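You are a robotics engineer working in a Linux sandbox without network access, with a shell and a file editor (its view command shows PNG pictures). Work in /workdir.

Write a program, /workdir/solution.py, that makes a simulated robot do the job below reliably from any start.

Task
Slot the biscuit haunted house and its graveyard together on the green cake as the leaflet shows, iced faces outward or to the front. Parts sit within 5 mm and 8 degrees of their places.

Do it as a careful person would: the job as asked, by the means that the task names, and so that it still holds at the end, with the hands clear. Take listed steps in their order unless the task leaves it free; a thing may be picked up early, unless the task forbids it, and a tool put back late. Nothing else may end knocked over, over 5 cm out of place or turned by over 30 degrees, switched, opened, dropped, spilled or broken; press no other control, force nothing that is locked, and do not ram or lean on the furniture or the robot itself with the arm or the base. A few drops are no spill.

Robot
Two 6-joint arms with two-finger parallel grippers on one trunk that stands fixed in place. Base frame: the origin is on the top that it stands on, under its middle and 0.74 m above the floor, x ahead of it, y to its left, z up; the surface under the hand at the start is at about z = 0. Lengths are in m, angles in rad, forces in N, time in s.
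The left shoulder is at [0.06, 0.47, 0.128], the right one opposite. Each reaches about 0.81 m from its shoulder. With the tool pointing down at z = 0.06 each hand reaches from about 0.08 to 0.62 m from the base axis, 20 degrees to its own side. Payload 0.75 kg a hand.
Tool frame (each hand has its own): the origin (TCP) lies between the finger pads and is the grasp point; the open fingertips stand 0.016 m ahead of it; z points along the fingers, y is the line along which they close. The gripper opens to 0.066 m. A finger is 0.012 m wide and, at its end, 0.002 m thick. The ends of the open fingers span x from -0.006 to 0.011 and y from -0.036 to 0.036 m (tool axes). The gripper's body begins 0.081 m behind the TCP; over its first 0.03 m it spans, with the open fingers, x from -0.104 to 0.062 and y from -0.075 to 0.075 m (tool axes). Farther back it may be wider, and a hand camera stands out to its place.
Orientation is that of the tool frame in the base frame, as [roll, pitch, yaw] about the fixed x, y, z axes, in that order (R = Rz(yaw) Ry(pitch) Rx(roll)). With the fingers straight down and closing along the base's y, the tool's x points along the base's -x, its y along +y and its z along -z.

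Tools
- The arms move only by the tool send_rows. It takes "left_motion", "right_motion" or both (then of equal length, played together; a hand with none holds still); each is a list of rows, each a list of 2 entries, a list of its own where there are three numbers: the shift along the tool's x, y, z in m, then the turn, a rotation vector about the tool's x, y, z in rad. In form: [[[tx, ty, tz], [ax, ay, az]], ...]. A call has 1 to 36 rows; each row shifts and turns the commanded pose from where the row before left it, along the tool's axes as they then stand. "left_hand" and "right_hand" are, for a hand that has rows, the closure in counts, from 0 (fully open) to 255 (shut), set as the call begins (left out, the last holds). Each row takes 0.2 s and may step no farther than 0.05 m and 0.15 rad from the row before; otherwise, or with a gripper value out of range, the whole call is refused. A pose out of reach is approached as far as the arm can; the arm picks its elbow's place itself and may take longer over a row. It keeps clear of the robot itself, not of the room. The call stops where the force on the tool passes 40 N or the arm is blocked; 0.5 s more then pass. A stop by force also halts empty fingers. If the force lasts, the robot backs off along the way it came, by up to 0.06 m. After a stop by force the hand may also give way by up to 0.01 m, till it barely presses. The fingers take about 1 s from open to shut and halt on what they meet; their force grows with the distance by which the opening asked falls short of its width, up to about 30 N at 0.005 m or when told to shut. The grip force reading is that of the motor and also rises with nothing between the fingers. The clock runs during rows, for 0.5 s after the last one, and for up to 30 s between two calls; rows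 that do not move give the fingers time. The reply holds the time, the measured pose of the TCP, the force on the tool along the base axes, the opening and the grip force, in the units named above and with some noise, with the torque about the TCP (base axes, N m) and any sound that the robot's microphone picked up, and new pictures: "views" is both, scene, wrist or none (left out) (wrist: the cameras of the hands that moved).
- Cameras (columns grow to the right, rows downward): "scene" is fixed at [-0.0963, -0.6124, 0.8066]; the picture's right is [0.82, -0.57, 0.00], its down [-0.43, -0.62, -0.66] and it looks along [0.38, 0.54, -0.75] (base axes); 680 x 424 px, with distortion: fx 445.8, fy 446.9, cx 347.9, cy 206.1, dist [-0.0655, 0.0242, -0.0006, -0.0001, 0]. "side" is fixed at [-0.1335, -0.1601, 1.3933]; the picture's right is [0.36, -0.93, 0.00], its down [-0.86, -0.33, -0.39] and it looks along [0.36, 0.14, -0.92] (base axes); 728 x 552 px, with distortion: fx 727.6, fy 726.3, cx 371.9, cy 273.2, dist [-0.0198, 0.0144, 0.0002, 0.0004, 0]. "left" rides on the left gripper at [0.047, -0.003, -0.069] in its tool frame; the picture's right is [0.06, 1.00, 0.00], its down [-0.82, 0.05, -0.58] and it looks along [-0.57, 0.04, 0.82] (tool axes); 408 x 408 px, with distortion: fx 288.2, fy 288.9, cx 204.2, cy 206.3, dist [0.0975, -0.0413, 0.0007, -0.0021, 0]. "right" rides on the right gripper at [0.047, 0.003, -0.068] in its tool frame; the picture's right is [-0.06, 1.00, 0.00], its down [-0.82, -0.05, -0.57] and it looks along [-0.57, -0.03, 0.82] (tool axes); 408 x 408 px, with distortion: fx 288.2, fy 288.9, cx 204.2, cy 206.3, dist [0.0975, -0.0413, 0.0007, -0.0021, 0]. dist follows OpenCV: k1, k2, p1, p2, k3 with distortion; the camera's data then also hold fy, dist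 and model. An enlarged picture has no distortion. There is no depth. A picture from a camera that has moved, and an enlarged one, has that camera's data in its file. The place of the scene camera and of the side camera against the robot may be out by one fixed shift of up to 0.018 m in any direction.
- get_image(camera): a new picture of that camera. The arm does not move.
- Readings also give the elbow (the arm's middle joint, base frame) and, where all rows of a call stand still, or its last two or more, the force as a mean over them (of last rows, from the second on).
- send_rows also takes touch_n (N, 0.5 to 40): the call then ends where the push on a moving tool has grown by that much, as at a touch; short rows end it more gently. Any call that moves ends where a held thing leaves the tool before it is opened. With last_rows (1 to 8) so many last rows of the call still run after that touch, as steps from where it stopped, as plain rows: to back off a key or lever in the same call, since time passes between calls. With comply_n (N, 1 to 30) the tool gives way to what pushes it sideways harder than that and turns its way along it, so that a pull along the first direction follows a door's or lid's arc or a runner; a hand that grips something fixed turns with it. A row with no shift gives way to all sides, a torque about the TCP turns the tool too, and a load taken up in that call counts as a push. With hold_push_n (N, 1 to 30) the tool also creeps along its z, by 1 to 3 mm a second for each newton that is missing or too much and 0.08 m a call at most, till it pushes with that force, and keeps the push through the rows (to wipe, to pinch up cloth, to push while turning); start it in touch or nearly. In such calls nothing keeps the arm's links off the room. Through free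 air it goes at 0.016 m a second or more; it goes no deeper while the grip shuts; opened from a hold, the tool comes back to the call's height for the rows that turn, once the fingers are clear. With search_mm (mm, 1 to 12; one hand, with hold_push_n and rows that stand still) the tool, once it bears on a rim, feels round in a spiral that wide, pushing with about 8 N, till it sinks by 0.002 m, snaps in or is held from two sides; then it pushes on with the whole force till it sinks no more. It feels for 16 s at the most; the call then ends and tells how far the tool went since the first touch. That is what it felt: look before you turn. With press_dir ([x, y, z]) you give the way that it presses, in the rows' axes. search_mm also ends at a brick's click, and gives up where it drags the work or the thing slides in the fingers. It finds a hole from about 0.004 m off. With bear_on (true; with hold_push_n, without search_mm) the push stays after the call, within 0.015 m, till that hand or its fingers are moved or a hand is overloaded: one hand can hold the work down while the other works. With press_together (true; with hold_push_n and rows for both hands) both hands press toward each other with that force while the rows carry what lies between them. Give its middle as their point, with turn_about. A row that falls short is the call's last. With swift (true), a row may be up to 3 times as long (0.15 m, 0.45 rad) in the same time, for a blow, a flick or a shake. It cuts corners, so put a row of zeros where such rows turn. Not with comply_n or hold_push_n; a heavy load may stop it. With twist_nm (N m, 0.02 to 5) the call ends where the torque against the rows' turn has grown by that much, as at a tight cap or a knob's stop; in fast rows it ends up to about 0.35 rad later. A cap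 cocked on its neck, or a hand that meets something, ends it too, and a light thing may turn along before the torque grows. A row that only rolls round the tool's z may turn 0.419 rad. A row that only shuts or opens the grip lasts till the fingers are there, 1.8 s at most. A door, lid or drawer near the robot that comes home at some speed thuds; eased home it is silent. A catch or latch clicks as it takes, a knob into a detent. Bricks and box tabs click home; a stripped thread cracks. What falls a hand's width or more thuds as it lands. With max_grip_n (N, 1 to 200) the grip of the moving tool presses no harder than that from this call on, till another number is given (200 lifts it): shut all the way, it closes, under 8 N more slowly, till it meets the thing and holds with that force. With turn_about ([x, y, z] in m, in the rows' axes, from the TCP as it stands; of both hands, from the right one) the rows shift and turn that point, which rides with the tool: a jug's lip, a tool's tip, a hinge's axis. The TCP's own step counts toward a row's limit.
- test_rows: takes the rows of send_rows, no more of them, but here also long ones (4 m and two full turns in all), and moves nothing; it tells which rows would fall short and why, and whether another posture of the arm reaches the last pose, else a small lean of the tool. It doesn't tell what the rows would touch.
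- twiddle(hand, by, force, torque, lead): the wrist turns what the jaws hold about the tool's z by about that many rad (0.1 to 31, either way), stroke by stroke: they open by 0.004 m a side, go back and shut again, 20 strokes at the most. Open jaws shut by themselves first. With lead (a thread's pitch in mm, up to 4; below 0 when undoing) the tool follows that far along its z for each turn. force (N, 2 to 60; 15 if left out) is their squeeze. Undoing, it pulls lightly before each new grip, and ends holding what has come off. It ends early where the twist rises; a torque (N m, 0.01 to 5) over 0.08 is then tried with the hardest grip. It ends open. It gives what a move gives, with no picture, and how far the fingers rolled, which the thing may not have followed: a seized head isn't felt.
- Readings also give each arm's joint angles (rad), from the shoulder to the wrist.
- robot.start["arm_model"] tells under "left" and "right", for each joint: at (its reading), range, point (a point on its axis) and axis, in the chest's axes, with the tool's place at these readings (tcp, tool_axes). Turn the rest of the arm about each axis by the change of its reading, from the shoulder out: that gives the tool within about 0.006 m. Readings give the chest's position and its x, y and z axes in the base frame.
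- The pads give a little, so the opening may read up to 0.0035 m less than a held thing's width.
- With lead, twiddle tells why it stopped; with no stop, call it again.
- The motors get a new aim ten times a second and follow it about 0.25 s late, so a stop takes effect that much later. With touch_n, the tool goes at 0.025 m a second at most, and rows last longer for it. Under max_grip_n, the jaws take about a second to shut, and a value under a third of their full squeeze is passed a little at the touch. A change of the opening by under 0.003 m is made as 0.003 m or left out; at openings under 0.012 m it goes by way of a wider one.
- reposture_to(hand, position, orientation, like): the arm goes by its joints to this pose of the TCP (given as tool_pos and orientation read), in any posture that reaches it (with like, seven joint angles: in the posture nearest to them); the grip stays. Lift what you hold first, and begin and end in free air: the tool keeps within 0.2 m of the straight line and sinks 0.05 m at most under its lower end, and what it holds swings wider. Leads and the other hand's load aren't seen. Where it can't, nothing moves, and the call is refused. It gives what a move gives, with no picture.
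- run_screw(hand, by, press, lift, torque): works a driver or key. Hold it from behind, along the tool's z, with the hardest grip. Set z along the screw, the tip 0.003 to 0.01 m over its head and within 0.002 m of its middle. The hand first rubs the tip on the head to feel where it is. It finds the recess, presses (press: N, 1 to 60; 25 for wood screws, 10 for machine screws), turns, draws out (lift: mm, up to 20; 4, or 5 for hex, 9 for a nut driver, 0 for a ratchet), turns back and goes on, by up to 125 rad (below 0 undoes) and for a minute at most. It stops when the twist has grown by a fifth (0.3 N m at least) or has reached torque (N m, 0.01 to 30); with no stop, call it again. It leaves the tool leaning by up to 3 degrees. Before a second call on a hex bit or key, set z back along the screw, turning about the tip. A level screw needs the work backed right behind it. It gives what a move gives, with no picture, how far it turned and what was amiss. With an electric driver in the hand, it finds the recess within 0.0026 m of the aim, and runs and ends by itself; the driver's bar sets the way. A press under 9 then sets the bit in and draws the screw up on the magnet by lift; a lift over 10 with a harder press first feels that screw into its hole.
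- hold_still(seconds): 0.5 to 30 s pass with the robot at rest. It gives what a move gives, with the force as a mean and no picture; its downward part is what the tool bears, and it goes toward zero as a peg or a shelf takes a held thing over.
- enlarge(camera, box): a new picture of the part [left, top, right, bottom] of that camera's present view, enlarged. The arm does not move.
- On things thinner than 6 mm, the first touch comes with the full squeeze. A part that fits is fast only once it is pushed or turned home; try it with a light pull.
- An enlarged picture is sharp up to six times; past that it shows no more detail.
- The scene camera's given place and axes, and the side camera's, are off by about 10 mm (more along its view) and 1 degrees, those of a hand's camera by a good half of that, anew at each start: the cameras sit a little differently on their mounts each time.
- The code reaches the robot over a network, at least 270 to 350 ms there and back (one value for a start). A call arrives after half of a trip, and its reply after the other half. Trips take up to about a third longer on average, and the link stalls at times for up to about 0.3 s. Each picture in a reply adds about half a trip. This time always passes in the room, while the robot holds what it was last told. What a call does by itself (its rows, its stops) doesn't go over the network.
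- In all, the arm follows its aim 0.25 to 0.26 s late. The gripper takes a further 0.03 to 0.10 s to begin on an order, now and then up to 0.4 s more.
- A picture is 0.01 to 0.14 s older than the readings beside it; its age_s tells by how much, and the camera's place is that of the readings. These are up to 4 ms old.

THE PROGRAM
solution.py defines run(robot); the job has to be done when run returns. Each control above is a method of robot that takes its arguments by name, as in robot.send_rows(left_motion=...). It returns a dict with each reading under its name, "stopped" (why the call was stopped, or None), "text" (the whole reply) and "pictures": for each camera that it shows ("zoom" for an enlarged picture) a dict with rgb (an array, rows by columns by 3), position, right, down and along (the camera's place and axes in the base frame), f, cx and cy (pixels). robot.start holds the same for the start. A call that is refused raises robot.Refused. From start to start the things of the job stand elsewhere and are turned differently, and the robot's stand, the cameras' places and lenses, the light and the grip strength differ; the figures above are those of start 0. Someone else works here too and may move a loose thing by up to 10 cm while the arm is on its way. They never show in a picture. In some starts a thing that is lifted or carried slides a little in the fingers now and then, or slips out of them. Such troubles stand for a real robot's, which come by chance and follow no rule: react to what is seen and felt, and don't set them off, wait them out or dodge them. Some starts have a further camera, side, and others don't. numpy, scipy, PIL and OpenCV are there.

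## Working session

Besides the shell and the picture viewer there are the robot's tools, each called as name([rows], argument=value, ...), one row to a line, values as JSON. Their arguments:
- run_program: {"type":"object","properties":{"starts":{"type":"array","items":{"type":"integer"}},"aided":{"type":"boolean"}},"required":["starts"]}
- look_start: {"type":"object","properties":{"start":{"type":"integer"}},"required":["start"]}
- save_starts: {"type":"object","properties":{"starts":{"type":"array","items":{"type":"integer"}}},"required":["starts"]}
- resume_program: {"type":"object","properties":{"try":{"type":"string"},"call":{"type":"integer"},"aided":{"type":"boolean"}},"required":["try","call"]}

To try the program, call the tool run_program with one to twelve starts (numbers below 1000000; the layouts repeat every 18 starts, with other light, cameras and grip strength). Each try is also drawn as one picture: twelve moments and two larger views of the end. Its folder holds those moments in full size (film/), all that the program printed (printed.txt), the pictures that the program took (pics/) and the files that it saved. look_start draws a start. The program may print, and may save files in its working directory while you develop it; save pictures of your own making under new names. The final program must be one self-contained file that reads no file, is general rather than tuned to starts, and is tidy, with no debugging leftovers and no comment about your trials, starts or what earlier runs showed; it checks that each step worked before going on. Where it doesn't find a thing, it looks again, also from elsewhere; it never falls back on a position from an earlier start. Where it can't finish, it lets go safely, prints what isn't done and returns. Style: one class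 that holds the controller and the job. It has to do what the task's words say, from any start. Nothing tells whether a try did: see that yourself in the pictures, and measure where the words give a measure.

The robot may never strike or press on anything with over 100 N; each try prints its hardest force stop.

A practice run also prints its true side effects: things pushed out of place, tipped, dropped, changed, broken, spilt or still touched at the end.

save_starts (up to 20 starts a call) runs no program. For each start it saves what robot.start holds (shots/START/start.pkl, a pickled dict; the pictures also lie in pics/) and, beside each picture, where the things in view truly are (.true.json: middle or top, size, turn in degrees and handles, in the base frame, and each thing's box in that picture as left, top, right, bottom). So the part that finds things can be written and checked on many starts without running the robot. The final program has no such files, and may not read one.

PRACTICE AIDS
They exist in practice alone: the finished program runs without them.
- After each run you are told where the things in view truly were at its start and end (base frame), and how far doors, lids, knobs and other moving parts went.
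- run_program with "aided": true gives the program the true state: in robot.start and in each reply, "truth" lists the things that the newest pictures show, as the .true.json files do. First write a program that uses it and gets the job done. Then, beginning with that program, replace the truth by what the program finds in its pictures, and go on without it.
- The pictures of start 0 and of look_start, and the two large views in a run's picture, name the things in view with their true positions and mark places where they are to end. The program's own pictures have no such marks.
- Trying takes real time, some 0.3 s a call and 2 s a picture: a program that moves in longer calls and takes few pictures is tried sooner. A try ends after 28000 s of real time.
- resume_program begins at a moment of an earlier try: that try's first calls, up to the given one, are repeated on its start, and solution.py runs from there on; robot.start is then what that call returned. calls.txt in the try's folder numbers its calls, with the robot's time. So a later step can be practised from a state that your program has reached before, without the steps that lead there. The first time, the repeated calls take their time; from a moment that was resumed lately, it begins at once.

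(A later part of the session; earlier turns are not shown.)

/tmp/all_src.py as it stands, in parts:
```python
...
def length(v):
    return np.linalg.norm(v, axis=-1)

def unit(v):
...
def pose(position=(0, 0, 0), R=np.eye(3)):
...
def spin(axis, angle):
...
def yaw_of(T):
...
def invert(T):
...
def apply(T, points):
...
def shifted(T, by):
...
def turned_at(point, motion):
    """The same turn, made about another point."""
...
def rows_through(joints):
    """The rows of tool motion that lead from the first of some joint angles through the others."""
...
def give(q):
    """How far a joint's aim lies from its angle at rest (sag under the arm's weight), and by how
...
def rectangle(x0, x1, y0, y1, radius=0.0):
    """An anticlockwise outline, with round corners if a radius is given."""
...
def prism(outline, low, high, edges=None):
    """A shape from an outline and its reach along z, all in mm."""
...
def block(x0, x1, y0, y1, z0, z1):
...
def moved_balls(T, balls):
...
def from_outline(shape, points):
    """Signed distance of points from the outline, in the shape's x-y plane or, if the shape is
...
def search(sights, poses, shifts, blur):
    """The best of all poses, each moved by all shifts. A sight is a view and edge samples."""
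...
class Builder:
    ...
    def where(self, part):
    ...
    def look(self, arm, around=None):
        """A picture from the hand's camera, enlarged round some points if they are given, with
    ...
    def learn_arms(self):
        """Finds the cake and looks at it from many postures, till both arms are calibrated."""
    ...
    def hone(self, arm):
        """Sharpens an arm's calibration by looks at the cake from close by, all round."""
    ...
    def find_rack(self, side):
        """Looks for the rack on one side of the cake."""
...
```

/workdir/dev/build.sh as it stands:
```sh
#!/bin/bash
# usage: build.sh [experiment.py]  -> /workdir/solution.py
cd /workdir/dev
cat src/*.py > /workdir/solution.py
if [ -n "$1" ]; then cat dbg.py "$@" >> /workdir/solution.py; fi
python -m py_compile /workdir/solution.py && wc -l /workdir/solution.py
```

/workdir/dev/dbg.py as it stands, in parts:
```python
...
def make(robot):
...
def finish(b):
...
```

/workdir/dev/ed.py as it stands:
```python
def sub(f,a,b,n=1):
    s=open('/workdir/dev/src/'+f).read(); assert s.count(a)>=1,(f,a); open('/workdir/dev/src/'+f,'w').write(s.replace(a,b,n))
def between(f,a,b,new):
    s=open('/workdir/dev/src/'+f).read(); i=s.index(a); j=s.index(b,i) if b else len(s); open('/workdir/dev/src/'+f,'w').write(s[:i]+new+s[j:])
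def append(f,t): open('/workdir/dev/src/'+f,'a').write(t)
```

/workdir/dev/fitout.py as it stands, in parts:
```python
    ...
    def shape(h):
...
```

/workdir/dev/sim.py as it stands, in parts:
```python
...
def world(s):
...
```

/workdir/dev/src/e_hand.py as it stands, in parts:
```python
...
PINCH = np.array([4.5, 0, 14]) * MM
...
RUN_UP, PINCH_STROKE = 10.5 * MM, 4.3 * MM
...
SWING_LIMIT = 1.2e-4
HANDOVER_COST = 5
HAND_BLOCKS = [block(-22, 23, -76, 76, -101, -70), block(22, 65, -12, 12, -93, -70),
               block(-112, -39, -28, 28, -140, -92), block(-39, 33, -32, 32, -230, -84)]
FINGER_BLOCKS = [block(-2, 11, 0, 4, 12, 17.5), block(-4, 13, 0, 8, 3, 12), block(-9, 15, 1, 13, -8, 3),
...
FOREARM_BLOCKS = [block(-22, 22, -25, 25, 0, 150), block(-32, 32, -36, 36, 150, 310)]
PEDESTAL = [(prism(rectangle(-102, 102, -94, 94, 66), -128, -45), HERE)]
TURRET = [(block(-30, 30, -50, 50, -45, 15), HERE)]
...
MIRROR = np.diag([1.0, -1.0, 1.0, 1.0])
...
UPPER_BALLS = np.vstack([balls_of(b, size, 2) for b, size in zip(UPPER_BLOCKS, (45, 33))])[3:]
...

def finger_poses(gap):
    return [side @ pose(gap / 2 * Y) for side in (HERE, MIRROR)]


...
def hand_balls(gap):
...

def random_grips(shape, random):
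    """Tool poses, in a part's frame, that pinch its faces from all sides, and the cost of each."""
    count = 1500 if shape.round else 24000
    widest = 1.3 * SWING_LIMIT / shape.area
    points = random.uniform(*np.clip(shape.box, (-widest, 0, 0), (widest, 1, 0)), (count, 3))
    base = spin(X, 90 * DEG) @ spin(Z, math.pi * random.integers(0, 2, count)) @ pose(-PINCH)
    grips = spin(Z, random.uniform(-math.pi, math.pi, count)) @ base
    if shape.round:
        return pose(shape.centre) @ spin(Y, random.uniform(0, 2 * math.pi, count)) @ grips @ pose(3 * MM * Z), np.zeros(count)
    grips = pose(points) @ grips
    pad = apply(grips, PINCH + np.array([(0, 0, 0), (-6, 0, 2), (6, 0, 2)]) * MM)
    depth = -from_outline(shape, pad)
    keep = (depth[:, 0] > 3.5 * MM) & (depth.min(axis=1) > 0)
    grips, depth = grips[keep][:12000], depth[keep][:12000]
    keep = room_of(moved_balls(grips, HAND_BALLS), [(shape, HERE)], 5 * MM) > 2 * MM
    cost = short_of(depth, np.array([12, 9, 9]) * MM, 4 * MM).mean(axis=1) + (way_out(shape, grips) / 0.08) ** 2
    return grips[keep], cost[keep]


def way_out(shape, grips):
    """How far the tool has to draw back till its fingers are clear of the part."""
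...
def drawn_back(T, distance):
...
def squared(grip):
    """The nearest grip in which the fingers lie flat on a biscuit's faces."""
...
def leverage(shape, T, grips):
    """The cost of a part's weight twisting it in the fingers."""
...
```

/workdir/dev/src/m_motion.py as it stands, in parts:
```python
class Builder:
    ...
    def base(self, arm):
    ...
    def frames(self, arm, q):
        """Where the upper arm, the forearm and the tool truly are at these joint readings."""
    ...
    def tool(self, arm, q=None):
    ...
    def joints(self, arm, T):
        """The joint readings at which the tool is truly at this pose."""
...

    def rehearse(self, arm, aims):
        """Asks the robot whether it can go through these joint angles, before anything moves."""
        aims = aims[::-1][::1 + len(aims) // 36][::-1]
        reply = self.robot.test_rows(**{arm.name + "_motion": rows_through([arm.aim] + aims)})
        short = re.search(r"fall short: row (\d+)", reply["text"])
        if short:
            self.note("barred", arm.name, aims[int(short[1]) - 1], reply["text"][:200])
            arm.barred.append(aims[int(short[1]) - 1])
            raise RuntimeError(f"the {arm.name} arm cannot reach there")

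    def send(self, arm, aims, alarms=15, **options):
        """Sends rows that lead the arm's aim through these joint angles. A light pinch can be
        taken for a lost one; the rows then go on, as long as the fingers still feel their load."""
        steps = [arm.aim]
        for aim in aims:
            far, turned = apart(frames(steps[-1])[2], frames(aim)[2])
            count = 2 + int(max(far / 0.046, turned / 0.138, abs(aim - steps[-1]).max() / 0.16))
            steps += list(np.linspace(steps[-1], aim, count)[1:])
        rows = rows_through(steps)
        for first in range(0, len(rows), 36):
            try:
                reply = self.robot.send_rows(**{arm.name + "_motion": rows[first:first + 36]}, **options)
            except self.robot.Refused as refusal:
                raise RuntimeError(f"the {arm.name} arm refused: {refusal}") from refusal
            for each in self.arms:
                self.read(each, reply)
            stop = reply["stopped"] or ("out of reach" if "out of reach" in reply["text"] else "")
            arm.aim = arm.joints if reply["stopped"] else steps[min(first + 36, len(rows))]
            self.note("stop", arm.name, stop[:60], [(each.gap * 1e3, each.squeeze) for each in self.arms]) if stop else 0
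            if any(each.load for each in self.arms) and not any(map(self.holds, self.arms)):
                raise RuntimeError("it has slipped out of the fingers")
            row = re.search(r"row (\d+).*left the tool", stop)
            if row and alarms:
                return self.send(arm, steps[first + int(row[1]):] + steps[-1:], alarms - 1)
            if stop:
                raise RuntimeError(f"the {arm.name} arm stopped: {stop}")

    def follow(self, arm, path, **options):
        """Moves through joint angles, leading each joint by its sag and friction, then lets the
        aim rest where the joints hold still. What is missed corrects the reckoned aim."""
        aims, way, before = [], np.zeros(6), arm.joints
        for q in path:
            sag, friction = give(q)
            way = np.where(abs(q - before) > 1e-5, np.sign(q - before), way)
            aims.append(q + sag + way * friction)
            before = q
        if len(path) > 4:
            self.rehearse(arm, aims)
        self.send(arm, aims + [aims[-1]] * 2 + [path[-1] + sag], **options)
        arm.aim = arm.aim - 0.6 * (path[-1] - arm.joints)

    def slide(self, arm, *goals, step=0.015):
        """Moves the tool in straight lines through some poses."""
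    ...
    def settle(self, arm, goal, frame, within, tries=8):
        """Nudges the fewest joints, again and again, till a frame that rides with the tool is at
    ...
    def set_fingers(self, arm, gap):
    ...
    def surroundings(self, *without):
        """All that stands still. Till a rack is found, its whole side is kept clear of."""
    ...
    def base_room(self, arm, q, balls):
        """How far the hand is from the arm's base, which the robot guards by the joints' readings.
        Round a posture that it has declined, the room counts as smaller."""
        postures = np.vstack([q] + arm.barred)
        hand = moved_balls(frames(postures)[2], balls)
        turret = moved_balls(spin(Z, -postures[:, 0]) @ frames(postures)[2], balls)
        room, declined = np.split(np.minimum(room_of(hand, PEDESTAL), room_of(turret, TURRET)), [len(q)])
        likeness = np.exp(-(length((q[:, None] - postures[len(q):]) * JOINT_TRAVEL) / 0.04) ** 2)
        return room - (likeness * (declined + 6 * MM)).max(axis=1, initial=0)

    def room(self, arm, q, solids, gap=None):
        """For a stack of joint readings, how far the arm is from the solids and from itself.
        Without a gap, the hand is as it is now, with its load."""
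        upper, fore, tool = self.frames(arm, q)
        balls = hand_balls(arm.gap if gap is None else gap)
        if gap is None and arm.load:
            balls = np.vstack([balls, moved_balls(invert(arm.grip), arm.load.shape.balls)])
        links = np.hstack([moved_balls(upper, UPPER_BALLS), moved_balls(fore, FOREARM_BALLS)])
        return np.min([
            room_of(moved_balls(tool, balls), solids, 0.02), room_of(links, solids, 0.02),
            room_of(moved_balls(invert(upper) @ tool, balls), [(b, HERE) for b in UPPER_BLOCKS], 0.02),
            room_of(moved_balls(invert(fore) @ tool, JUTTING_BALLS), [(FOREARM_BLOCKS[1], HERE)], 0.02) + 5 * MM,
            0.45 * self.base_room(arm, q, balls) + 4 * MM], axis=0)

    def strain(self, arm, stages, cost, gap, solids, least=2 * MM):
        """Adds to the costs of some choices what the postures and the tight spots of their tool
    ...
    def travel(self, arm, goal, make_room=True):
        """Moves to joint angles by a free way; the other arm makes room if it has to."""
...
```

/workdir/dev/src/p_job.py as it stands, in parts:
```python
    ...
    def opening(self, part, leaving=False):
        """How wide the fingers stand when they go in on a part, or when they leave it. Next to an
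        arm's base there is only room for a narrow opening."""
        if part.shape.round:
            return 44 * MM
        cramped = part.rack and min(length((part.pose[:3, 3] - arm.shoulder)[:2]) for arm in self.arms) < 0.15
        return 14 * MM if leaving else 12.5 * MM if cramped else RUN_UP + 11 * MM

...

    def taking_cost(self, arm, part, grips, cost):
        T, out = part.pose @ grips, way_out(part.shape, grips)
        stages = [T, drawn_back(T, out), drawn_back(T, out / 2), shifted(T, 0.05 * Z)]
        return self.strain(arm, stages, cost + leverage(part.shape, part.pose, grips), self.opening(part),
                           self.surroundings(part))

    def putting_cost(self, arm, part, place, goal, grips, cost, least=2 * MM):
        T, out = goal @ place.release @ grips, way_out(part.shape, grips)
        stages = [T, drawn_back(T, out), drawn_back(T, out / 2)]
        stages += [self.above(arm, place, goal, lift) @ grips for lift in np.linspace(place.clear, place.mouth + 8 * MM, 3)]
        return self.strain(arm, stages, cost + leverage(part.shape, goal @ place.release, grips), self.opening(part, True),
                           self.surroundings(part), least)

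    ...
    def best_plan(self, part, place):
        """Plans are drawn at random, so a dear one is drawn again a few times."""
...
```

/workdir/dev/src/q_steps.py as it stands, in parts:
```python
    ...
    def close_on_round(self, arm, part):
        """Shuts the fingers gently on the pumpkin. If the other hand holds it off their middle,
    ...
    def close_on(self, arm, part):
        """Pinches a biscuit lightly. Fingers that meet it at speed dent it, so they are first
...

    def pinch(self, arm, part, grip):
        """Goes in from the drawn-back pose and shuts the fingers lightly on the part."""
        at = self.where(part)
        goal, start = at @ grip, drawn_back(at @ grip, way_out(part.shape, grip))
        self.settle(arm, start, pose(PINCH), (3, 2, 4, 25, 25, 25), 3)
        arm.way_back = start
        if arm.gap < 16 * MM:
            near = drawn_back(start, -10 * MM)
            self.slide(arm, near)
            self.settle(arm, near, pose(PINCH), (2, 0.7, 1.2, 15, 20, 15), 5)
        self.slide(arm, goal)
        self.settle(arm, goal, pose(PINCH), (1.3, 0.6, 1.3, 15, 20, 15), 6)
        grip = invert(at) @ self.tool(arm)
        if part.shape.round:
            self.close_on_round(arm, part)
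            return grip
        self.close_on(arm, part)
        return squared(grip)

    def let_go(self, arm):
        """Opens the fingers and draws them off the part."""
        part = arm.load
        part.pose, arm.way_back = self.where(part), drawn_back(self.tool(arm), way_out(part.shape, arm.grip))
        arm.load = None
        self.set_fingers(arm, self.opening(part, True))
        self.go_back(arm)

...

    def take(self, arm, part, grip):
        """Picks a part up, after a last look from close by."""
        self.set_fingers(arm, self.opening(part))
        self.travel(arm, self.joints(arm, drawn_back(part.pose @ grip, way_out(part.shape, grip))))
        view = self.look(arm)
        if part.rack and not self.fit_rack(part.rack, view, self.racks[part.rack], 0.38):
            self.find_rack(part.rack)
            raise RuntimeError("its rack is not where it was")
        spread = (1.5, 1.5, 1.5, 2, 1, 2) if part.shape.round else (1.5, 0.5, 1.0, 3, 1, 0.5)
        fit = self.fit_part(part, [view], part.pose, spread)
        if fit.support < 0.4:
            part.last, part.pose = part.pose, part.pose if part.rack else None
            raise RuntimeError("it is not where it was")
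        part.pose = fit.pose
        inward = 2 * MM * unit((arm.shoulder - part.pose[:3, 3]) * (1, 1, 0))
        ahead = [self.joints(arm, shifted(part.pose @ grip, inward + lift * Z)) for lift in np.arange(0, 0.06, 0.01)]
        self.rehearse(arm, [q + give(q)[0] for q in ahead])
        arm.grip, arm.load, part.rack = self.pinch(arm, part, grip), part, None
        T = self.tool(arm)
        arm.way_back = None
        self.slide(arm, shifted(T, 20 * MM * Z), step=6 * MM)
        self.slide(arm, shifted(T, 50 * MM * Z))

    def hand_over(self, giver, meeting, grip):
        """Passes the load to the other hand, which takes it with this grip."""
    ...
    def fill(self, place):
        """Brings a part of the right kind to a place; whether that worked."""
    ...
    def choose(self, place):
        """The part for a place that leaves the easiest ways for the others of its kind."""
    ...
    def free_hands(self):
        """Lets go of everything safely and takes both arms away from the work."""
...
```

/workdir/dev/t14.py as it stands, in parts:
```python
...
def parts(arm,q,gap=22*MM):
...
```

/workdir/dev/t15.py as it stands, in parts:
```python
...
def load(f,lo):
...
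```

```bash
cd /workdir/dev; cat ../runs/052*/printed.txt | cut -c1-200; cat x13.py | head -30; cat t21.py | head -30;  python - <<'EOF'
from sim import *
for s in range(18):
    b=world(s); print(s,b.cake[1,3].round(3),[ (p.kind[:2],int(1e3*length((p.pose[:3,3]-b.left.shoulder)[:2]))) for p in b.parts[5:9]], min(int(1e3*length((p.pose[:3,3]-b.right.shoulder)[:2])) for p in b.parts[9:15]))
EOF
```

```text
22 [141, 142, 179, 153, 145, 143, 132, 140, 145, 138, 133, 139, 149, 142, 140, 136, 142, 143, 140, 134, 132, 138, 145, 147]
13 [137, 139, 173, 148, 141, 139, 128, 137, 142, 133, 128, 135, 144, 138, 136, 133, 137, 138, 136, 130, 128, 134, 140, 142]
40 [149, 149, 183, 162, 151, 151, 141, 147, 151, 146, 142, 148, 158, 151, 145, 143, 149, 153, 148, 143, 141, 146, 154, 154]
def run(robot):
    b = make(robot); arm = b.left; b.set_fingers(arm, .022); out = []; rng = np.random.default_rng(5); t0 = time.time()
    while len(out) < 1300 and time.time() - t0 < 1200:
        az, z = rng.uniform(-75, 50) * DEG, rng.uniform(0.045, 0.11)
        if rng.random() < 0.6:
            a = rng.uniform(-80, 80) * DEG; zz = np.array([math.sin(a), -math.cos(a), 0]); y = rng.choice([-1, 1]) * Z
            R = about(Z, rng.uniform(-18, 18) * DEG) @ UPRIGHT[:3, :3] @ np.array([np.cross(y, zz), y, zz]).T
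        else:
            h = rng.uniform(-math.pi, math.pi); R = about(about(Z, h) @ X, rng.uniform(0, 70) * DEG) @ about(Y, math.pi) @ about(Z, rng.uniform(-math.pi, math.pi))
        radii = np.arange(0.21, 0.095, -0.0045)
        T = pose(np.c_[arm.shoulder[0] + radii * math.cos(az), arm.shoulder[1] + radii * math.sin(az), z + 0 * radii], R)
        q = b.joints(arm, T); ok = np.cumprod((spare_travel(q) > 0.02) & (abs(np.diff(q, axis=0, prepend=q[:1])).max(axis=1) < 0.3)).astype(bool)
        q = q[ok]
        if len(q) < 12: continue
        qs = list(np.linspace(arm.joints, q[0], 11)[:-1]) + list(q)
        try: text = robot.test_rows(left_motion=rows_through(qs))['text']
        except Exception: continue
        out.append((np.array(qs[1:]), text))
    pickle.dump(out, open('probe.pkl', 'wb')); print(len(out), time.time() - t0)
from t20 import *
balls=hand_balls(22*MM); print(len(balls))
A=moved_balls(tool,balls)*1e3; W=moved_balls(waist,balls)*1e3
def d2(x): return np.c_[(rbox(A[...,:3],*x[:5])-A[...,3]).min(1),(rbox(W[...,:3],*x[5:10])-W[...,3]).min(1)]-x[10]
for x0 in ([100,95,60,-50,0,30,50,5,20,0,0],[95,90,50,-55,0,30,50,5,10,0,8]):
    x0=np.array(x0,float); f=least_squares(lambda x:np.r_[d2(x).min(1),(x-x0)/25],x0,loss='soft_l1',f_scale=2,max_nfev=60,diff_step=None)
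    d=d2(f.x); print(f.x.round(),np.bincount(d.argmin(1)),np.percentile(d.min(1),[0,1,5,25,50,75,95,99,100]).round(1))
x=np.load('fitx.npy')
import t20
Q=np.array([[0.83,-0.09,2.6,-0.57,1.41,-0.34],[0.85,-0.03,2.6,-0.61,1.45,2.83],[0.87,0.09,2.58,-0.62,1.5,2.91],[0.78,-0.17,2.64,-0.57,1.35,-0.41],[0.29,-0.59,2.72,-0.34,1.08,1.93],[0.15,-0.63,2.74,-0.25,1.01,1.75]])
t20.tool=tool=pose(-arm.shoulder)@b.tool(arm,Q); t20.waist=waist=spin(Z,-Q[:,0])@tool
print(dist(x).round(1)); A=moved_balls(tool,balls)*1e3; W=moved_balls(waist,balls)*1e3; print(d2(f.x).min(1).round(1))
0 0.035 [('gr', 155), ('gr', 175), ('gr', 212), ('gh', 260)] 221
1 0.101 [('gr', 163), ('gr', 157), ('gr', 173), ('gh', 209)] 283
2 0.186 [('gr', 211), ('gr', 166), ('gr', 136), ('gh', 132)] 261
3 0.067 [('gr', 147), ('gr', 132), ('gr', 144), ('gh', 180)] 244
4 0.089 [('gr', 160), ('gr', 177), ('gr', 211), ('gh', 258)] 256
5 0.065 [('gr', 183), ('gr', 201), ('gr', 235), ('gh', 281)] 198
6 0.113 [('gr', 144), ('gr', 160), ('gr', 196), ('gh', 244)] 256
7 0.067 [('gr', 140), ('gr', 169), ('gr', 212), ('gh', 265)] 259
8 0.203 [('gr', 202), ('gr', 172), ('gr', 161), ('gh', 174)] 268
9 0.057 [('gr', 172), ('gr', 182), ('gr', 211), ('gh', 253)] 205
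10 0.045 [('gr', 139), ('gr', 170), ('gr', 214), ('gh', 268)] 219
11 0.109 [('gr', 157), ('gr', 170), ('gr', 201), ('gh', 246)] 266
12 0.093 [('gr', 146), ('gr', 138), ('gr', 157), ('gh', 196)] 202
13 0.196 [('gr', 189), ('gr', 163), ('gr', 160), ('gh', 179)] 337
14 0.151 [('gr', 164), ('gr', 144), ('gr', 149), ('gh', 179)] 260
15 0.199 [('gr', 157), ('gr', 131), ('gr', 131), ('gh', 158)] 318
16 0.212 [('gr', 204), ('gr', 169), ('gr', 152), ('gh', 160)] 342
17 0.058 [('gr', 186), ('gr', 205), ('gr', 240), ('gh', 285)] 188
```

```bash
cd /workdir/dev; cat t20.py | head -24; cat > t30.py <<'EOF'
from t20 import *
from scipy.optimize import least_squares
def rb(p,hx,hy,r,top):
    d=np.stack([abs(p[...,0])-hx+r,abs(p[...,1])-hy+r],-1); s=length(np.maximum(d,0))+np.minimum(d.max(-1),0)-r
    z=p[...,2]-top; return np.where((s>0)&(z>0),np.hypot(s,z),np.maximum(s,z))
def dd(x):
    S=x[7:].reshape(-1,4);S=np.vstack([S,S*(1,-1,1,1)])
    return np.minimum((rb(apply(tool,S[:,:3]*MM)*1e3,*x[:4])-S[:,3]).min(1),(rb(apply(waist,S[:,:3]*MM)*1e3,x[4],x[5],0,x[6])-S[:,3]).min(1))
x0=np.array([101,90,61,-48,30,50,7, 3,9,7,16, 0,13,-25,27, 19,28,-49,18, -16,26,-46,20, 11,68,-82,15, -14,77,-75,6, 54,1,-84,16, -85,0,-101,33],float)
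f=least_squares(lambda x:np.r_[dd(x),(x-x0)/12],x0,loss='soft_l1',f_scale=1.5,max_nfev=80);x=f.x.round()
print(x[:7],x[7:].reshape(-1,4).astype(int).tolist());print(np.percentile(dd(x),[0,1,5,25,50,75,95,99,100]).round(1))
EOF
python t30.py | tail -2
```

```text
from t14 import *
from scipy.optimize import least_squares
D=pickle.load(open('/workdir/runs/051_start2/probe.pkl','rb')); B=[]
for q,t in D:
    m=re.search(r'\(row (\d+): ([^;]*); short by ([\d.]+) m and ([\d.]+) rad',t)
    if m and int(m[1])>11 and float(m[4])==0:
        k=int(m[1]); B.append(q[k-1]+(q[k-2]-q[k-1])*float(m[3])/0.0045)
B=np.array(B); np.savez('bound2.npz',B=B)
tool=pose(-arm.shoulder)@b.tool(arm,B); waist=spin(Z,-B[:,0])@tool
def rbox(p,hx,hy,r,top,cx=0):
    d=np.stack([abs(p[...,0]-cx)-hx+r,abs(p[...,1])-hy+r],-1); s=length(np.maximum(d,0))+np.minimum(d.max(-1),0)-r
    z=p[...,2]-top; return np.where((s>0)&(z>0),np.hypot(s,z),np.maximum(s,z))
S0=np.array([(4,15,12,12),(4,22,-10,20),(0,25,-45,28),(0,60,-86,25),(0,30,-86,25),(52,0,-82,20),(-95,5,-115,32),(-55,5,-115,32),(0,0,-130,40)],float)
G0=np.array([100,100,70,-53,0, 40,55,25,50,0.])
def dist(x,detail=False):
    S=x[10:].reshape(-1,4); S=np.vstack([S,S*(1,-1,1,1)])
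    a=rbox(apply(tool,S[:,:3]*MM)*1e3,*x[:5])-S[:,3]; c=rbox(apply(waist,S[:,:3]*MM)*1e3,*x[5:10])-S[:,3]
    o=np.c_[a,c]; return o if detail else o.min(1)
if __name__=='__main__':
  best=None; rng=np.random.default_rng(0)
  for trial in range(8):
    x0=np.r_[G0,S0.ravel()]; x=(x0 if best is None else best.x)+rng.normal(0,6,len(x0))*(trial>0)
    f=least_squares(lambda x:np.r_[dist(x),(x-x0)/25],x,loss='soft_l1',f_scale=1.5,max_nfev=60)
    if best is None or f.cost<best.cost: best=f
[101.  90.  61. -48.  30.  56.   7.] [[3, 9, 7, 16], [0, 13, -25, 27], [20, 29, -48, 17], [-16, 27, -45, 19], [14, 72, -77, 10], [-16, 81, -71, 2], [51, 0, -83, 19], [-85, 1, -101, 33]]
[-8.8 -5.7 -3.6 -1.4  0.1  1.8  4.6  9.6 15.4]
```

```bash
cd /workdir/dev; cat > /tmp/e.py <<'EOF'
from ed import *
between('e_hand.py','PEDESTAL = ','POLE = ','''PEDESTAL = [(prism(rectangle(-101, 101, -90, 90, 61), -128, -48), HERE)]
TURRET = [(block(-30, 30, -56, 56, -48, 7), HERE)]
''')
sub('e_hand.py','''

def finger_poses(gap):''','''GUARD_FINGER = np.array([(3, -2, 7, 16), (0, 2, -25, 27), (20, 18, -48, 17), (-16, 16, -45, 19)]) * MM
GUARD_HAND = np.array([(14, 72, -77, 10), (-16, 77, -73, 6), (51, 0, -83, 19), (-85, 0, -101, 33),
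                       (0, 45, -88, 18), (0, 0, -120, 36), (0, 0, -180, 36)]) * MM


def finger_poses(gap):''')
sub('e_hand.py','''def random_grips(''','''def guard_balls(gap):
    """The hand as the robot takes it when it keeps clear of itself."""
    half = np.vstack([GUARD_HAND, moved_balls(pose(gap / 2 * Y), GUARD_FINGER)])
    return np.vstack([half, moved_balls(MIRROR, half)])


def random_grips(''')
sub('m_motion.py','''        balls = hand_balls(arm.gap if gap is None else gap)
        if gap is None and arm.load:
            balls = np.vstack([balls, moved_balls(invert(arm.grip), arm.load.shape.balls)])
''','''        load = [moved_balls(invert(arm.grip), arm.load.shape.balls)] if gap is None and arm.load else []
        balls, guarded = [np.vstack([hand(arm.gap if gap is None else gap)] + load) for hand in (hand_balls, guard_balls)]
''')
sub('m_motion.py','0.45 * self.base_room(arm, q, balls) + 4 * MM]','self.base_room(arm, q, guarded) + 2 * MM]')
sub('m_motion.py','(declined + 6 * MM)','(declined - 2 * MM).clip(-2 * MM) + 4 * MM * likeness')
sub('m_motion.py','(likeness * (declined - 2 * MM).clip(-2 * MM) + 4 * MM * likeness)','(likeness * (np.maximum(declined, 0) + 1 * MM))')
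sub('p_job.py','''        return 14 * MM if leaving else 12.5 * MM if cramped else RUN_UP + 11 * MM''','''        return 14 * MM if leaving else RUN_UP + (5 if cramped else 11) * MM''')
between('p_job.py','    def taking_cost(','    def putting_cost(','''    def leaned(self, arm, part, grips):
        """Tool poses for some grips on a standing part. Where the hand would come too near the
        arm's base, it leans away as little as will do. Gives the poses and their leans."""
        T, leans = part.pose @ grips, np.zeros(len(grips))
        away = np.sign(((T[:, :3, 3] - arm.shoulder) * T[:, :3, 1]).sum(axis=1))
        near = np.flatnonzero(length((T[:, :3, 3] - arm.shoulder)[:, :2]) < 0.2)
        for lean in np.arange(1, 7 * (part.rack is not None)) * 2 * DEG:
            near = near[self.base_room(arm, self.joints(arm, T[near]), guard_balls(self.opening(part))) < 6 * MM]
            T[near], leans[near] = T[near] @ turned_at(PINCH, spin(X, 2 * DEG * away[near])), lean
        return T, leans

    def taking_cost(self, arm, part, grips, cost):
        (T, leans), out = self.leaned(arm, part, grips), way_out(part.shape, grips)
        stages = [T, drawn_back(T, out), drawn_back(T, out / 2), shifted(T, 0.05 * Z)]
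        wedged = leans * (out - 28 * MM)
        cost = cost + leverage(part.shape, part.pose, grips) + (wedged / (0.6 * MM)) ** 2
        return self.strain(arm, stages, cost, self.opening(part), self.surroundings(part))

''')
between('q_steps.py','    def pinch(self','    def let_go(','''    def pinch(self, arm, part, grip):
        """Goes in from the drawn-back pose and shuts the fingers lightly on the part."""
        at = self.where(part)
        goal, start = at @ grip, drawn_back(at @ grip, way_out(part.shape, grip))
        self.settle(arm, start, pose(PINCH), (3, 2, 4, 25, 25, 25), 3)
        arm.way_back = start
        if arm.gap < 18 * MM:
            near = drawn_back(start, -10 * MM)
            self.slide(arm, near)
            self.settle(arm, near, pose(PINCH), (2, 1, 1.5, 15, 20, 15), 5)
        self.slide(arm, goal)
        self.settle(arm, goal, pose(PINCH), (1.3, 0.6, 1.3, 15, 20, 15), 6)
        grip = invert(at) @ self.tool(arm)
        if part.shape.round:
            self.close_on_round(arm, part)
            return grip
        self.close_on(arm, part)
        return squared(grip)

''')
between('q_steps.py','    def take(self','        view = self.look(arm)','''    def take(self, arm, part, grip):
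        """Picks a part up, after a last look from close by."""
        self.set_fingers(arm, self.opening(part))
        T = self.leaned(arm, part, grip[None])[0][0]
        self.travel(arm, self.joints(arm, drawn_back(T, way_out(part.shape, grip))))
''')
between('q_steps.py','        inward = 2 * MM','        T = self.tool(arm)\n        arm.way_back = None','''        (T,), leans = self.leaned(arm, part, grip[None])
        self.note("lean", leans[0] / DEG, self.base_room(arm, self.joints(arm, T[None]), guard_balls(arm.gap))[0] * 1e3) if leans[0] else 0
        inward = 1.5 * MM * unit((arm.shoulder - T[:3, 3]) * (1, 1, 0))
        ahead = [self.joints(arm, shifted(T, inward + lift * Z)) for lift in np.arange(0.05, -0.005, -0.01)]
        self.rehearse(arm, [q + give(q)[0] for q in ahead])
        arm.grip, arm.load, part.rack = self.pinch(arm, part, invert(part.pose) @ T), part, None
''')
EOF
PYTHONPATH=. python /tmp/e.py; cat >> t30.py <<'EOF'
b2=world(2); print(np.percentile(b2.base_room(b2.left,B,guard_balls(.022))*1e3,[0,1,5,25,50,75,95,99,100]).round(1))
EOF
sed -i 's/^f=least_squares.*/x=x0/' t30.py; python t30.py | tail -1
cat > t31.py <<'EOF'
from sim import *
for s in map(int,sys.argv[1:]):
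  line=f'{s}: '
  for e in (0,.07,-.07):
    b=world(s); b.left.errors[:6]=[-e/3,0,0,e,e*.6,0]
    for place in LEAFLET[:14]:
        if place.kind in ('gravestone','ghost'):
            part=b.choose(place);pl=b.best_plan(part,place)
            if np.isfinite(pl.cost):
                T,l=b.leaned(pl.arm,part,pl.grip[None])
                line+= f"{pl.arm.name[0]}{pl.cost:.0f}{'H'*(pl.meeting is not None)}"+(f"/{l[0]/DEG:.0f}d{-from_outline(part.shape,apply(pl.grip,PINCH))*1e3:.0f}r{b.base_room(pl.arm,b.joints(pl.arm,T),guard_balls(.0155))[0]*1e3:.0f} " if l[0] else ' ')
            else: line+='FAIL '
        else: part=[p for p in b.parts if p.kind==place.kind and not p.place][0]
        part.pose=b.cake@place.poses[0];part.place=place;part.rack=None
    line+='| '
  print(line,flush=True)
EOF
(python t31.py 2 3 15 16 > /tmp/o1 2>&1 & python t31.py 7 10 12 14 > /tmp/o2 2>&1; wait; cat /tmp/o1 /tmp/o2)
```

```text
[-11.   -5.3  -3.5  -1.2   0.4   2.    4.7   9.6  15.5]
2: l0 l0 l1/6d9r6 l8/12d5r2 | l0 l0 l0 l6/4d5r7 | l0 l0 l1/12d8r6 l14H/2d9r7 | 
3: l1 l1/12d6r6 l1/10d7r7 l7 | l1 l0 l0 l6/10d4r8 | l2/6d9r7 l9/12d4r0 l4/12d6r4 l8/4d4r6 | 
15: l0 l3/12d6r4 l2/12d6r5 l8/8d5r7 | l0 l0/4d10r6 l0/2d9r7 l7/12d7r5 | l3/12d7r3 l0 l1/12d8r6 l14H | 
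16: l0 l0 l0 l5/4d4r7 | l0 l0 l0 l5/12d5r5 | l0 l0 l0 l5/12d5r8 | 
7: l2/2d5r7 l0 l0 l3 | l1 l0 l0 l3 | l2/10d5r6 l1/4d10r9 l0 l3 | 
10: l3/4d7r7 l0 l0 l3 | l2 l0 l0 l3 | l2/12d6r7 l0 l0 l4 | 
12: l1/2d13r7 l1/6d8r6 l0 l6/12d5r5 | l0 l0 l0 l5/2d6r7 | l1/2d13r9 l1/8d7r7 l1/12d7r5 l7/4d4r9 | 
14: l0 l0 l0 l5/8d4r9 | l0 l0 l0 l5/2d6r6 | l0 l1/4d9r6 l0 l8/6d4r8 | 
```

```bash
cd /workdir/dev; cat > /tmp/e.py <<'EOF'
from ed import *
between('p_job.py','    def leaned(','    def putting_cost(','''    def leaned(self, arm, T, lean):
        """Tool poses that lean away from the arm's base, about the pinch."""
        away = np.sign(((T[..., :3, 3] - arm.shoulder) * T[..., :3, 1]).sum(axis=-1))
        return T @ turned_at(PINCH, spin(X, away * lean))

    def least_leans(self, arm, part, T):
        """How far the hand has to lean at some poses on a part in its rack, to keep off the base."""
        leans, near = np.zeros(len(T)), np.flatnonzero(length((T[:, :3, 3] - arm.shoulder)[:, :2]) < 0.2)
        for lean in LEANS[1:-1] if part.rack else ():
            q = self.joints(arm, self.leaned(arm, T[near], leans[near]))
            near = near[self.base_room(arm, q, guard_balls(self.opening(part))) < 4 * MM]
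            leans[near] = lean
        return leans

    def taking_cost(self, arm, part, grips, cost):
        leans, out = self.least_leans(arm, part, part.pose @ grips), way_out(part.shape, grips)
        T, wedged = self.leaned(arm, part.pose @ grips, leans), leans * (out - 18 * MM)
        stages = [T, drawn_back(T, out), drawn_back(T, out / 2), shifted(T, 0.05 * Z)]
        cost = cost + leverage(part.shape, part.pose, grips) + (wedged / (0.7 * MM)) ** 2
        return self.strain(arm, stages, cost, self.opening(part), self.surroundings(part))

''')
sub('e_hand.py','HANDOVER_COST = 5\n','HANDOVER_COST = 5\nLEANS = np.arange(0, 15, 2) * DEG\n')
sub('q_steps.py','''        T = self.leaned(arm, part, grip[None])[0][0]
''','''        T = self.leaned(arm, part.pose @ grip, self.least_leans(arm, part, part.pose @ grip[None])[0])
''')
between('q_steps.py','        (T,), leans = self.leaned','        T = self.tool(arm)\n        arm.way_back = None','''        arm.grip, arm.load, part.rack = self.pinch(arm, part, self.reachable_grip(arm, part, grip)), part, None
''')
sub('q_steps.py','    def take(self','''    def reachable_grip(self, arm, part, grip):
        """The grip, leaned no more than the robot needs to reach it with a little to spare."""
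        inward = 2.5 * MM * unit((arm.shoulder - part.pose[:3, 3]) * (1, 1, 0))
        for lean in LEANS:
            T = self.leaned(arm, part.pose @ grip, lean)
            way = [self.joints(arm, shifted(T, inward + lift * Z)) for lift in np.arange(0.05, -0.005, -0.01)]
            declined = self.declined(arm, [q + give(q)[0] for q in way])
            if declined is None:
                self.note("lean", lean / DEG, self.base_room(arm, self.joints(arm, T[None]), guard_balls(arm.gap))[0] * 1e3)
                return invert(part.pose) @ T
        arm.barred.append(declined)
        raise RuntimeError(f"the {arm.name} arm cannot reach it")

    def take(self''')
between('m_motion.py','    def rehearse(','    def send(','''    def declined(self, arm, aims):
        """Asks the robot, before anything moves, which of these joint angles it cannot go through."""
        aims = aims[::-1][::1 + len(aims) // 36][::-1]
        reply = self.robot.test_rows(**{arm.name + "_motion": rows_through([arm.aim] + aims)})
        short = re.search(r"fall short: row (\\d+)", reply["text"])
        self.note("barred", arm.name, aims[int(short[1]) - 1], reply["text"][28:110]) if short else 0
        return aims[int(short[1]) - 1] if short else None

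''')
sub('m_motion.py','''        if len(path) > 4:
            self.rehearse(arm, aims)
''','''        declined = self.declined(arm, aims) if len(path) > 4 else None
        if declined is not None:
            arm.barred.append(declined)
            raise RuntimeError(f"the {arm.name} arm cannot reach there")
''')
sub('q_steps.py','''        self.slide(arm, shifted(T, 50 * MM * Z))
''','''        self.slide(arm, shifted(T, 50 * MM * Z))
        self.note("lifted", arm.gap * 1e3, arm.squeeze)
''')
EOF
PYTHONPATH=. python /tmp/e.py
sed -i 's/T,l=b.leaned(pl.arm,part,pl.grip\[None\])/l=b.least_leans(pl.arm,part,part.pose@pl.grip[None]);T=b.leaned(pl.arm,part.pose@pl.grip[None],l)/' t31.py
(python t31.py 2 3 > /tmp/o1 2>&1 & python t31.py 15 16 > /tmp/o2 2>&1; wait; cat /tmp/o1 /tmp/o2)
cat > x18.py <<'EOF'
def wall(b):
    arm = b.left
    for waist in (-0.35, -0.6, -0.8, -1.1):
        q = np.array([waist, -0.15, 1.9, 0, 1.2, 0.]); b.send(arm, [q] * 3)
        for k in range(70):
            q = q + (0, -0.012, 0.006, 0, 0, 0); b.send(arm, [q] * 2); text = b.robot.last['text']
            if 'leant' in text:
                up, fo, _ = b.frames(arm, arm.joints[None]); B = moved_balls(up, UPPER_BALLS)
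                b.note('WALL', arm.joints.tolist(), (B[0, :, 1] + B[0, :, 3]).max() * 1e3, b.cake[:3, 3] * 1e3, yaw_of(b.cake) / DEG, arm.errors[:2] * 1e3); break
        b.send(arm, [np.array([waist, -0.15, 1.9, 0, 1.2, 0.])] * 3)
def run(robot):
    b = make(robot)
    try:
        b.learn_arms()
        if b.cake[1, 3] < 0.07: wall(b)
        else:
            for side in SEATS: b.find_rack(side)
            for arm in b.arms: b.hone(arm)
            for place in LEAFLET:
                if place.kind in ('gravestone', 'ghost'):
                    b.note('=====', place.kind); b.fill(place)
            b.free_hands()
    except Exception: traceback.print_exc(file=_LOG); print(traceback.format_exc()[-600:])
    finish(b)
EOF
./build.sh x18.py
```

```text
2: l0 l0 l2/2d6r5 l12/6d4r5 | l0 l0 l0 l7 | l0 l0 l4/4d5r5 l14H | 
3: l1 l5/6d4r4 l2/2d9r5 l7 | l1 l0 l0 l7 | l6/6d5r5 l14H/4d5r4 l3/2d6r4 l8/2d4r5 | 
15: l6/8d4r4 l0 l8/12d4r5 l9/2d4r7 | l0 l0 l0 l7 | l4/4d4r5 l0 l9/12d4r4 l14H | 
16: l0 l0 l0 l6 | l0 l0 l0 l6 | l0 l0 l0 l8/2d4r7 | 
2006 /workdir/solution.py
```

run_program(starts=[105,110,111,108])

```text
start 105: the program ran to its end; ended at 930 s after 388 calls; force stops 0; side effects: none; picture: runs/057_start105/film.png
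truly, at the start (base frame, m): gingerbread house front middle [0.407, 0.485, 0.078], turned -87.0 degrees; gingerbread side wall middle [0.254, 0.54, 0.047], turned -87.0 degrees; gingerbread side wall middle [0.26, 0.416, 0.047], turned -87.0 degrees; split tree biscuit middle [0.329, 0.541, 0.057], turned -87.0 degrees; pointed tree biscuit middle [0.335, 0.422, 0.055], turned -87.0 degrees; ghost biscuit middle [0.192, 0.382, 0.041], turned -87.0 degrees; gravestone biscuit middle [0.182, 0.57, 0.035], turned -87.0 degrees; gravestone biscuit middle [0.186, 0.508, 0.035], turned -87.0 degrees; gravestone biscuit middle [0.189, 0.446, 0.035], turned -87.0 degrees; plain gingerbread gable middle [0.462, -0.208, 0.078], turned -92.0 degrees; bat biscuit middle [0.298, -0.202, 0.041], turned -92.0 degrees; roof biscuit middle [0.352, -0.204, 0.053], turned -92.0 degrees; roof biscuit middle [0.407, -0.206, 0.053], turned -92.0 degrees; sugar pumpkin middle [0.069, -0.161, 0.023], turned 105.0 degrees; fence biscuit middle [0.246, -0.114, 0.032], turned -92.0 degrees; fence biscuit middle [0.242, -0.207, 0.032], turned -92.0 degrees
truly, at the end (base frame, m): gingerbread house front middle [0.407, 0.485, 0.078], turned -87.0 degrees; gingerbread side wall middle [0.254, 0.54, 0.047], turned -87.0 degrees; gingerbread side wall middle [0.26, 0.416, 0.047], turned -87.0 degrees; split tree biscuit middle [0.329, 0.541, 0.057], turned -87.0 degrees; pointed tree biscuit middle [0.335, 0.422, 0.055], turned -87.0 degrees; ghost biscuit middle [0.288, 0.25, 0.041], turned -90.0 degrees; gravestone biscuit middle [0.31, 0.028, 0.035], turned -90.0 degrees; gravestone biscuit middle [0.31, 0.088, 0.035], turned -91.0 degrees; gravestone biscuit middle [0.258, 0.055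, 0.035], turned -89.0 degrees; plain gingerbread gable middle [0.462, -0.208, 0.078], turned -92.0 degrees; bat biscuit middle [0.298, -0.202, 0.041], turned -92.0 degrees; roof biscuit middle [0.352, -0.204, 0.053], turned -92.0 degrees; roof biscuit middle [0.407, -0.206, 0.053], turned -92.0 degrees; sugar pumpkin middle [0.069, -0.161, 0.023], turned 105.0 degrees; fence biscuit middle [0.246, -0.114, 0.032], turned -92.0 degrees; fence biscuit middle [0.242, -0.207, 0.032], turned -92.0 degrees
calls 388 pics 66 robot s 538 all s 579 cpu 42

start 110: the program ran to its end; ended at 4424 s after 3112 calls; force stops 0; side effects: none; picture: runs/057_start110/film.png
truly, at the start (base frame, m): gingerbread house front middle [0.415, 0.509, 0.078], turned -95.0 degrees; gingerbread side wall middle [0.271, 0.585, 0.047], turned -95.0 degrees; gingerbread side wall middle [0.26, 0.461, 0.047], turned -95.0 degrees; split tree biscuit middle [0.346, 0.576, 0.057], turned -95.0 degrees; pointed tree biscuit middle [0.335, 0.457, 0.055], turned -95.0 degrees; ghost biscuit middle [0.188, 0.438, 0.041], turned -95.0 degrees; gravestone biscuit middle [0.205, 0.625, 0.035], turned -95.0 degrees; gravestone biscuit middle [0.199, 0.563, 0.035], turned -95.0 degrees; gravestone biscuit middle [0.194, 0.501, 0.035], turned -95.0 degrees; plain gingerbread gable middle [0.341, -0.196, 0.078], turned -87.0 degrees; bat biscuit middle [0.176, -0.204, 0.041], turned -87.0 degrees; roof biscuit middle [0.231, -0.201, 0.053], turned -87.0 degrees; roof biscuit middle [0.286, -0.199, 0.053], turned -87.0 degrees; sugar pumpkin middle [0.552, -0.148, 0.023], turned 56.0 degrees; fence biscuit middle [0.118, -0.121, 0.032], turned -87.0 degrees; fence biscuit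 middle [0.122, -0.214, 0.032], turned -87.0 degrees
truly, at the end (base frame, m): gingerbread house front middle [0.415, 0.509, 0.078], turned -95.0 degrees; gingerbread side wall middle [0.271, 0.585, 0.047], turned -95.0 degrees; gingerbread side wall middle [0.26, 0.461, 0.047], turned -95.0 degrees; split tree biscuit middle [0.346, 0.576, 0.057], turned -95.0 degrees; pointed tree biscuit middle [0.335, 0.456, 0.055], turned -95.0 degrees; ghost biscuit middle [0.238, 0.25, 0.041], turned -91.0 degrees; gravestone biscuit middle [0.205, 0.625, 0.035], turned -95.0 degrees; gravestone biscuit middle [0.199, 0.563, 0.035], turned -95.0 degrees; gravestone biscuit middle [0.194, 0.501, 0.035], turned -95.0 degrees; plain gingerbread gable middle [0.341, -0.196, 0.078], turned -87.0 degrees; bat biscuit middle [0.176, -0.204, 0.041], turned -87.0 degrees; roof biscuit middle [0.231, -0.201, 0.053], turned -87.0 degrees; roof biscuit middle [0.286, -0.199, 0.053], turned -87.0 degrees; sugar pumpkin middle [0.552, -0.148, 0.023], turned 56.0 degrees; fence biscuit middle [0.118, -0.121, 0.032], turned -87.0 degrees; fence biscuit middle [0.122, -0.214, 0.032], turned -87.0 degrees
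gravestone: the fingers did not close on it
gravestone: the fingers did not close on it
gravestone: the fingers did not close on it
gravestone: the fingers did not close on it
gravestone: the fingers did not close on it
gravestone: the fingers did not close on it
gravestone: the fingers did not close on it
gravestone: the fingers did not close on it
gravestone: the fingers did not close on it
gravestone: the fingers did not close on it
gravestone: the fingers did not close on it
gravestone: the fingers did not close on it
gravestone: the fingers did not close on it
gravestone: the fingers did not close on it
gravestone: the fingers did not close on it
gravestone: the fingers did not close on it
gravestone: the fingers did not close on it
gravestone: the fingers did not close on it
gravestone: the fingers did not close on it
gravestone: the fingers did not close on it
gravestone: the fingers did not close on it
gravestone: the fingers did not close on it
gravestone: the fingers did not close on it
gravestone: the fingers did not close on it
gravestone: the fingers did not close on it
gravestone: the fingers did not close on it
gravestone: the fingers did not close on it
gravestone: the fingers did not close on it
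gravestone: the fingers did not close on it
gravestone: the fingers did not close on it
gravestone: the fingers did not close on it
gravestone: the fingers did not close on it
gravestone: the fingers did not close on it
gravestone: the fingers did not close on it
gravestone: the fingers did not close on it
gravestone: the fingers did not close on it
gravestone: the fingers did not close on it
gravestone: the fingers did not close on it
gravestone: the fingers did not close on it
gravestone: the fingers did not close on it
gravestone: the fingers did not close on it
gravestone: the fingers did not close on it
calls 3112 pics 85 robot s 2507 all s 2845 cpu 341

start 111: the program ran to its end; ended at 4329 s after 3032 calls; force stops 0; side effects: none; picture: runs/057_start111/film.png
truly, at the start (base frame, m): gingerbread house front middle [0.394, 0.355, 0.078], turned -104.0 degrees; gingerbread side wall middle [0.264, 0.452, 0.047], turned -104.0 degrees; gingerbread side wall middle [0.233, 0.332, 0.047], turned -104.0 degrees; split tree biscuit middle [0.336, 0.431, 0.057], turned -104.0 degrees; pointed tree biscuit middle [0.307, 0.315, 0.055], turned -104.0 degrees; ghost biscuit middle [0.158, 0.32, 0.041], turned -104.0 degrees; gravestone biscuit middle [0.204, 0.502, 0.035], turned -104.0 degrees; gravestone biscuit middle [0.189, 0.442, 0.035], turned -104.0 degrees; gravestone biscuit middle [0.174, 0.382, 0.035], turned -104.0 degrees; plain gingerbread gable middle [0.472, -0.3, 0.078], turned -87.0 degrees; bat biscuit middle [0.307, -0.308, 0.041], turned -87.0 degrees; roof biscuit middle [0.362, -0.305, 0.053], turned -87.0 degrees; roof biscuit middle [0.417, -0.303, 0.053], turned -87.0 degrees; sugar pumpkin middle [0.016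, -0.194, 0.023], turned -13.0 degrees; fence biscuit middle [0.248, -0.226, 0.032], turned -87.0 degrees; fence biscuit middle [0.253, -0.319, 0.032], turned -87.0 degrees
truly, at the end (base frame, m): gingerbread house front middle [0.394, 0.355, 0.078], turned -104.0 degrees; gingerbread side wall middle [0.264, 0.452, 0.047], turned -104.0 degrees; gingerbread side wall middle [0.233, 0.332, 0.047], turned -104.0 degrees; split tree biscuit middle [0.336, 0.431, 0.057], turned -104.0 degrees; pointed tree biscuit middle [0.307, 0.315, 0.055], turned -104.0 degrees; ghost biscuit middle [0.158, 0.32, 0.041], turned -104.0 degrees; gravestone biscuit middle [0.204, 0.502, 0.035], turned -104.0 degrees; gravestone biscuit middle [0.189, 0.442, 0.035], turned -104.0 degrees; gravestone biscuit middle [0.31, -0.011, 0.035], turned -90.0 degrees; plain gingerbread gable middle [0.472, -0.3, 0.078], turned -87.0 degrees; bat biscuit middle [0.307, -0.308, 0.041], turned -87.0 degrees; roof biscuit middle [0.362, -0.305, 0.053], turned -87.0 degrees; roof biscuit middle [0.417, -0.303, 0.053], turned -87.0 degrees; sugar pumpkin middle [0.016, -0.194, 0.023], turned -13.0 degrees; fence biscuit middle [0.248, -0.226, 0.032], turned -87.0 degrees; fence biscuit middle [0.253, -0.319, 0.032], turned -87.0 degrees
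gravestone: the fingers did not close on it
gravestone: the fingers did not close on it
gravestone: the fingers did not close on it
gravestone: the fingers did not close on it
gravestone: the fingers did not close on it
gravestone: the fingers did not close on it
gravestone: the fingers did not close on it
gravestone: the fingers did not close on it
gravestone: the fingers did not close on it
gravestone: the fingers did not close on it
gravestone: the fingers did not close on it
gravestone: the fingers did not close on it
gravestone: the fingers did not close on it
gravestone: the fingers did not close on it
gravestone: the fingers did not close on it
gravestone: the fingers did not close on it
gravestone: the fingers did not close on it
gravestone: the fingers did not close on it
gravestone: the fingers did not close on it
gravestone: the fingers did not close on it
gravestone: the fingers did not close on it
gravestone: the fingers did not close on it
gravestone: the fingers did not close on it
gravestone: the left arm stopped: out of reach
gravestone: the fingers did not close on it
gravestone: the fingers did not close on it
gravestone: the fingers did not close on it
gravestone: the fingers did not close on it
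ghost: the fingers did not close on it
ghost: the fingers did not close on it
ghost: the fingers did not close on it
ghost: the fingers did not close on it
ghost: the fingers did not close on it
ghost: the fingers did not close on it
ghost: the fingers did not close on it
ghost: the fingers did not close on it
ghost: the fingers did not close on it
ghost: the fingers did not close on it
ghost: the fingers did not close on it
ghost: the fingers did not close on it
ghost: the fingers did not close on it
ghost: the fingers did not close on it
calls 3032 pics 85 robot s 2480 all s 2654 cpu 177

start 108: the program ran to its end; ended at 377 s after 197 calls; force stops 0; side effects: none; picture: runs/057_start108/film.png
truly, at the start (base frame, m): gingerbread house front middle [0.432, 0.345, 0.078], turned -91.0 degrees; gingerbread side wall middle [0.283, 0.41, 0.047], turned -91.0 degrees; gingerbread side wall middle [0.281, 0.286, 0.047], turned -91.0 degrees; split tree biscuit middle [0.358, 0.406, 0.057], turned -91.0 degrees; pointed tree biscuit middle [0.356, 0.286, 0.055], turned -91.0 degrees; ghost biscuit middle [0.21, 0.257, 0.041], turned -91.0 degrees; gravestone biscuit middle [0.214, 0.445, 0.035], turned -91.0 degrees; gravestone biscuit middle [0.213, 0.383, 0.035], turned -91.0 degrees; gravestone biscuit middle [0.212, 0.321, 0.035], turned -91.0 degrees; plain gingerbread gable middle [0.45, -0.32, 0.078], turned -90.0 degrees; bat biscuit middle [0.285, -0.32, 0.041], turned -90.0 degrees; roof biscuit middle [0.34, -0.32, 0.053], turned -90.0 degrees; roof biscuit middle [0.395, -0.32, 0.053], turned -90.0 degrees; sugar pumpkin middle [0.304, -0.503, 0.023], turned -19.0 degrees; fence biscuit middle [0.23, -0.235, 0.032],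 turned -90.0 degrees; fence biscuit middle [0.23, -0.328, 0.032], turned -90.0 degrees
truly, at the end (base frame, m): gingerbread house front middle [0.432, 0.345, 0.078], turned -91.0 degrees; gingerbread side wall middle [0.283, 0.41, 0.047], turned -91.0 degrees; gingerbread side wall middle [0.281, 0.286, 0.047], turned -91.0 degrees; pointed tree biscuit middle [0.356, 0.286, 0.055], turned -91.0 degrees; ghost biscuit middle [0.21, 0.257, 0.041], turned -91.0 degrees; gravestone biscuit middle [0.214, 0.445, 0.035], turned -91.0 degrees; gravestone biscuit middle [0.213, 0.383, 0.035], turned -91.0 degrees; gravestone biscuit middle [0.212, 0.321, 0.035], turned -91.0 degrees; plain gingerbread gable middle [0.45, -0.32, 0.078], turned -90.0 degrees; bat biscuit middle [0.285, -0.32, 0.041], turned -90.0 degrees; roof biscuit middle [0.34, -0.32, 0.053], turned -90.0 degrees; roof biscuit middle [0.395, -0.32, 0.053], turned -90.0 degrees; sugar pumpkin middle [0.304, -0.503, 0.023], turned -19.0 degrees; fence biscuit middle [0.23, -0.235, 0.032], turned -90.0 degrees; fence biscuit middle [0.23, -0.328, 0.032], turned -90.0 degrees; slotted biscuit board middle [0.34, -0.32, 0.011], turned -90.0 degrees
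calls 197 pics 14 robot s 185 all s 192 cpu 8
```

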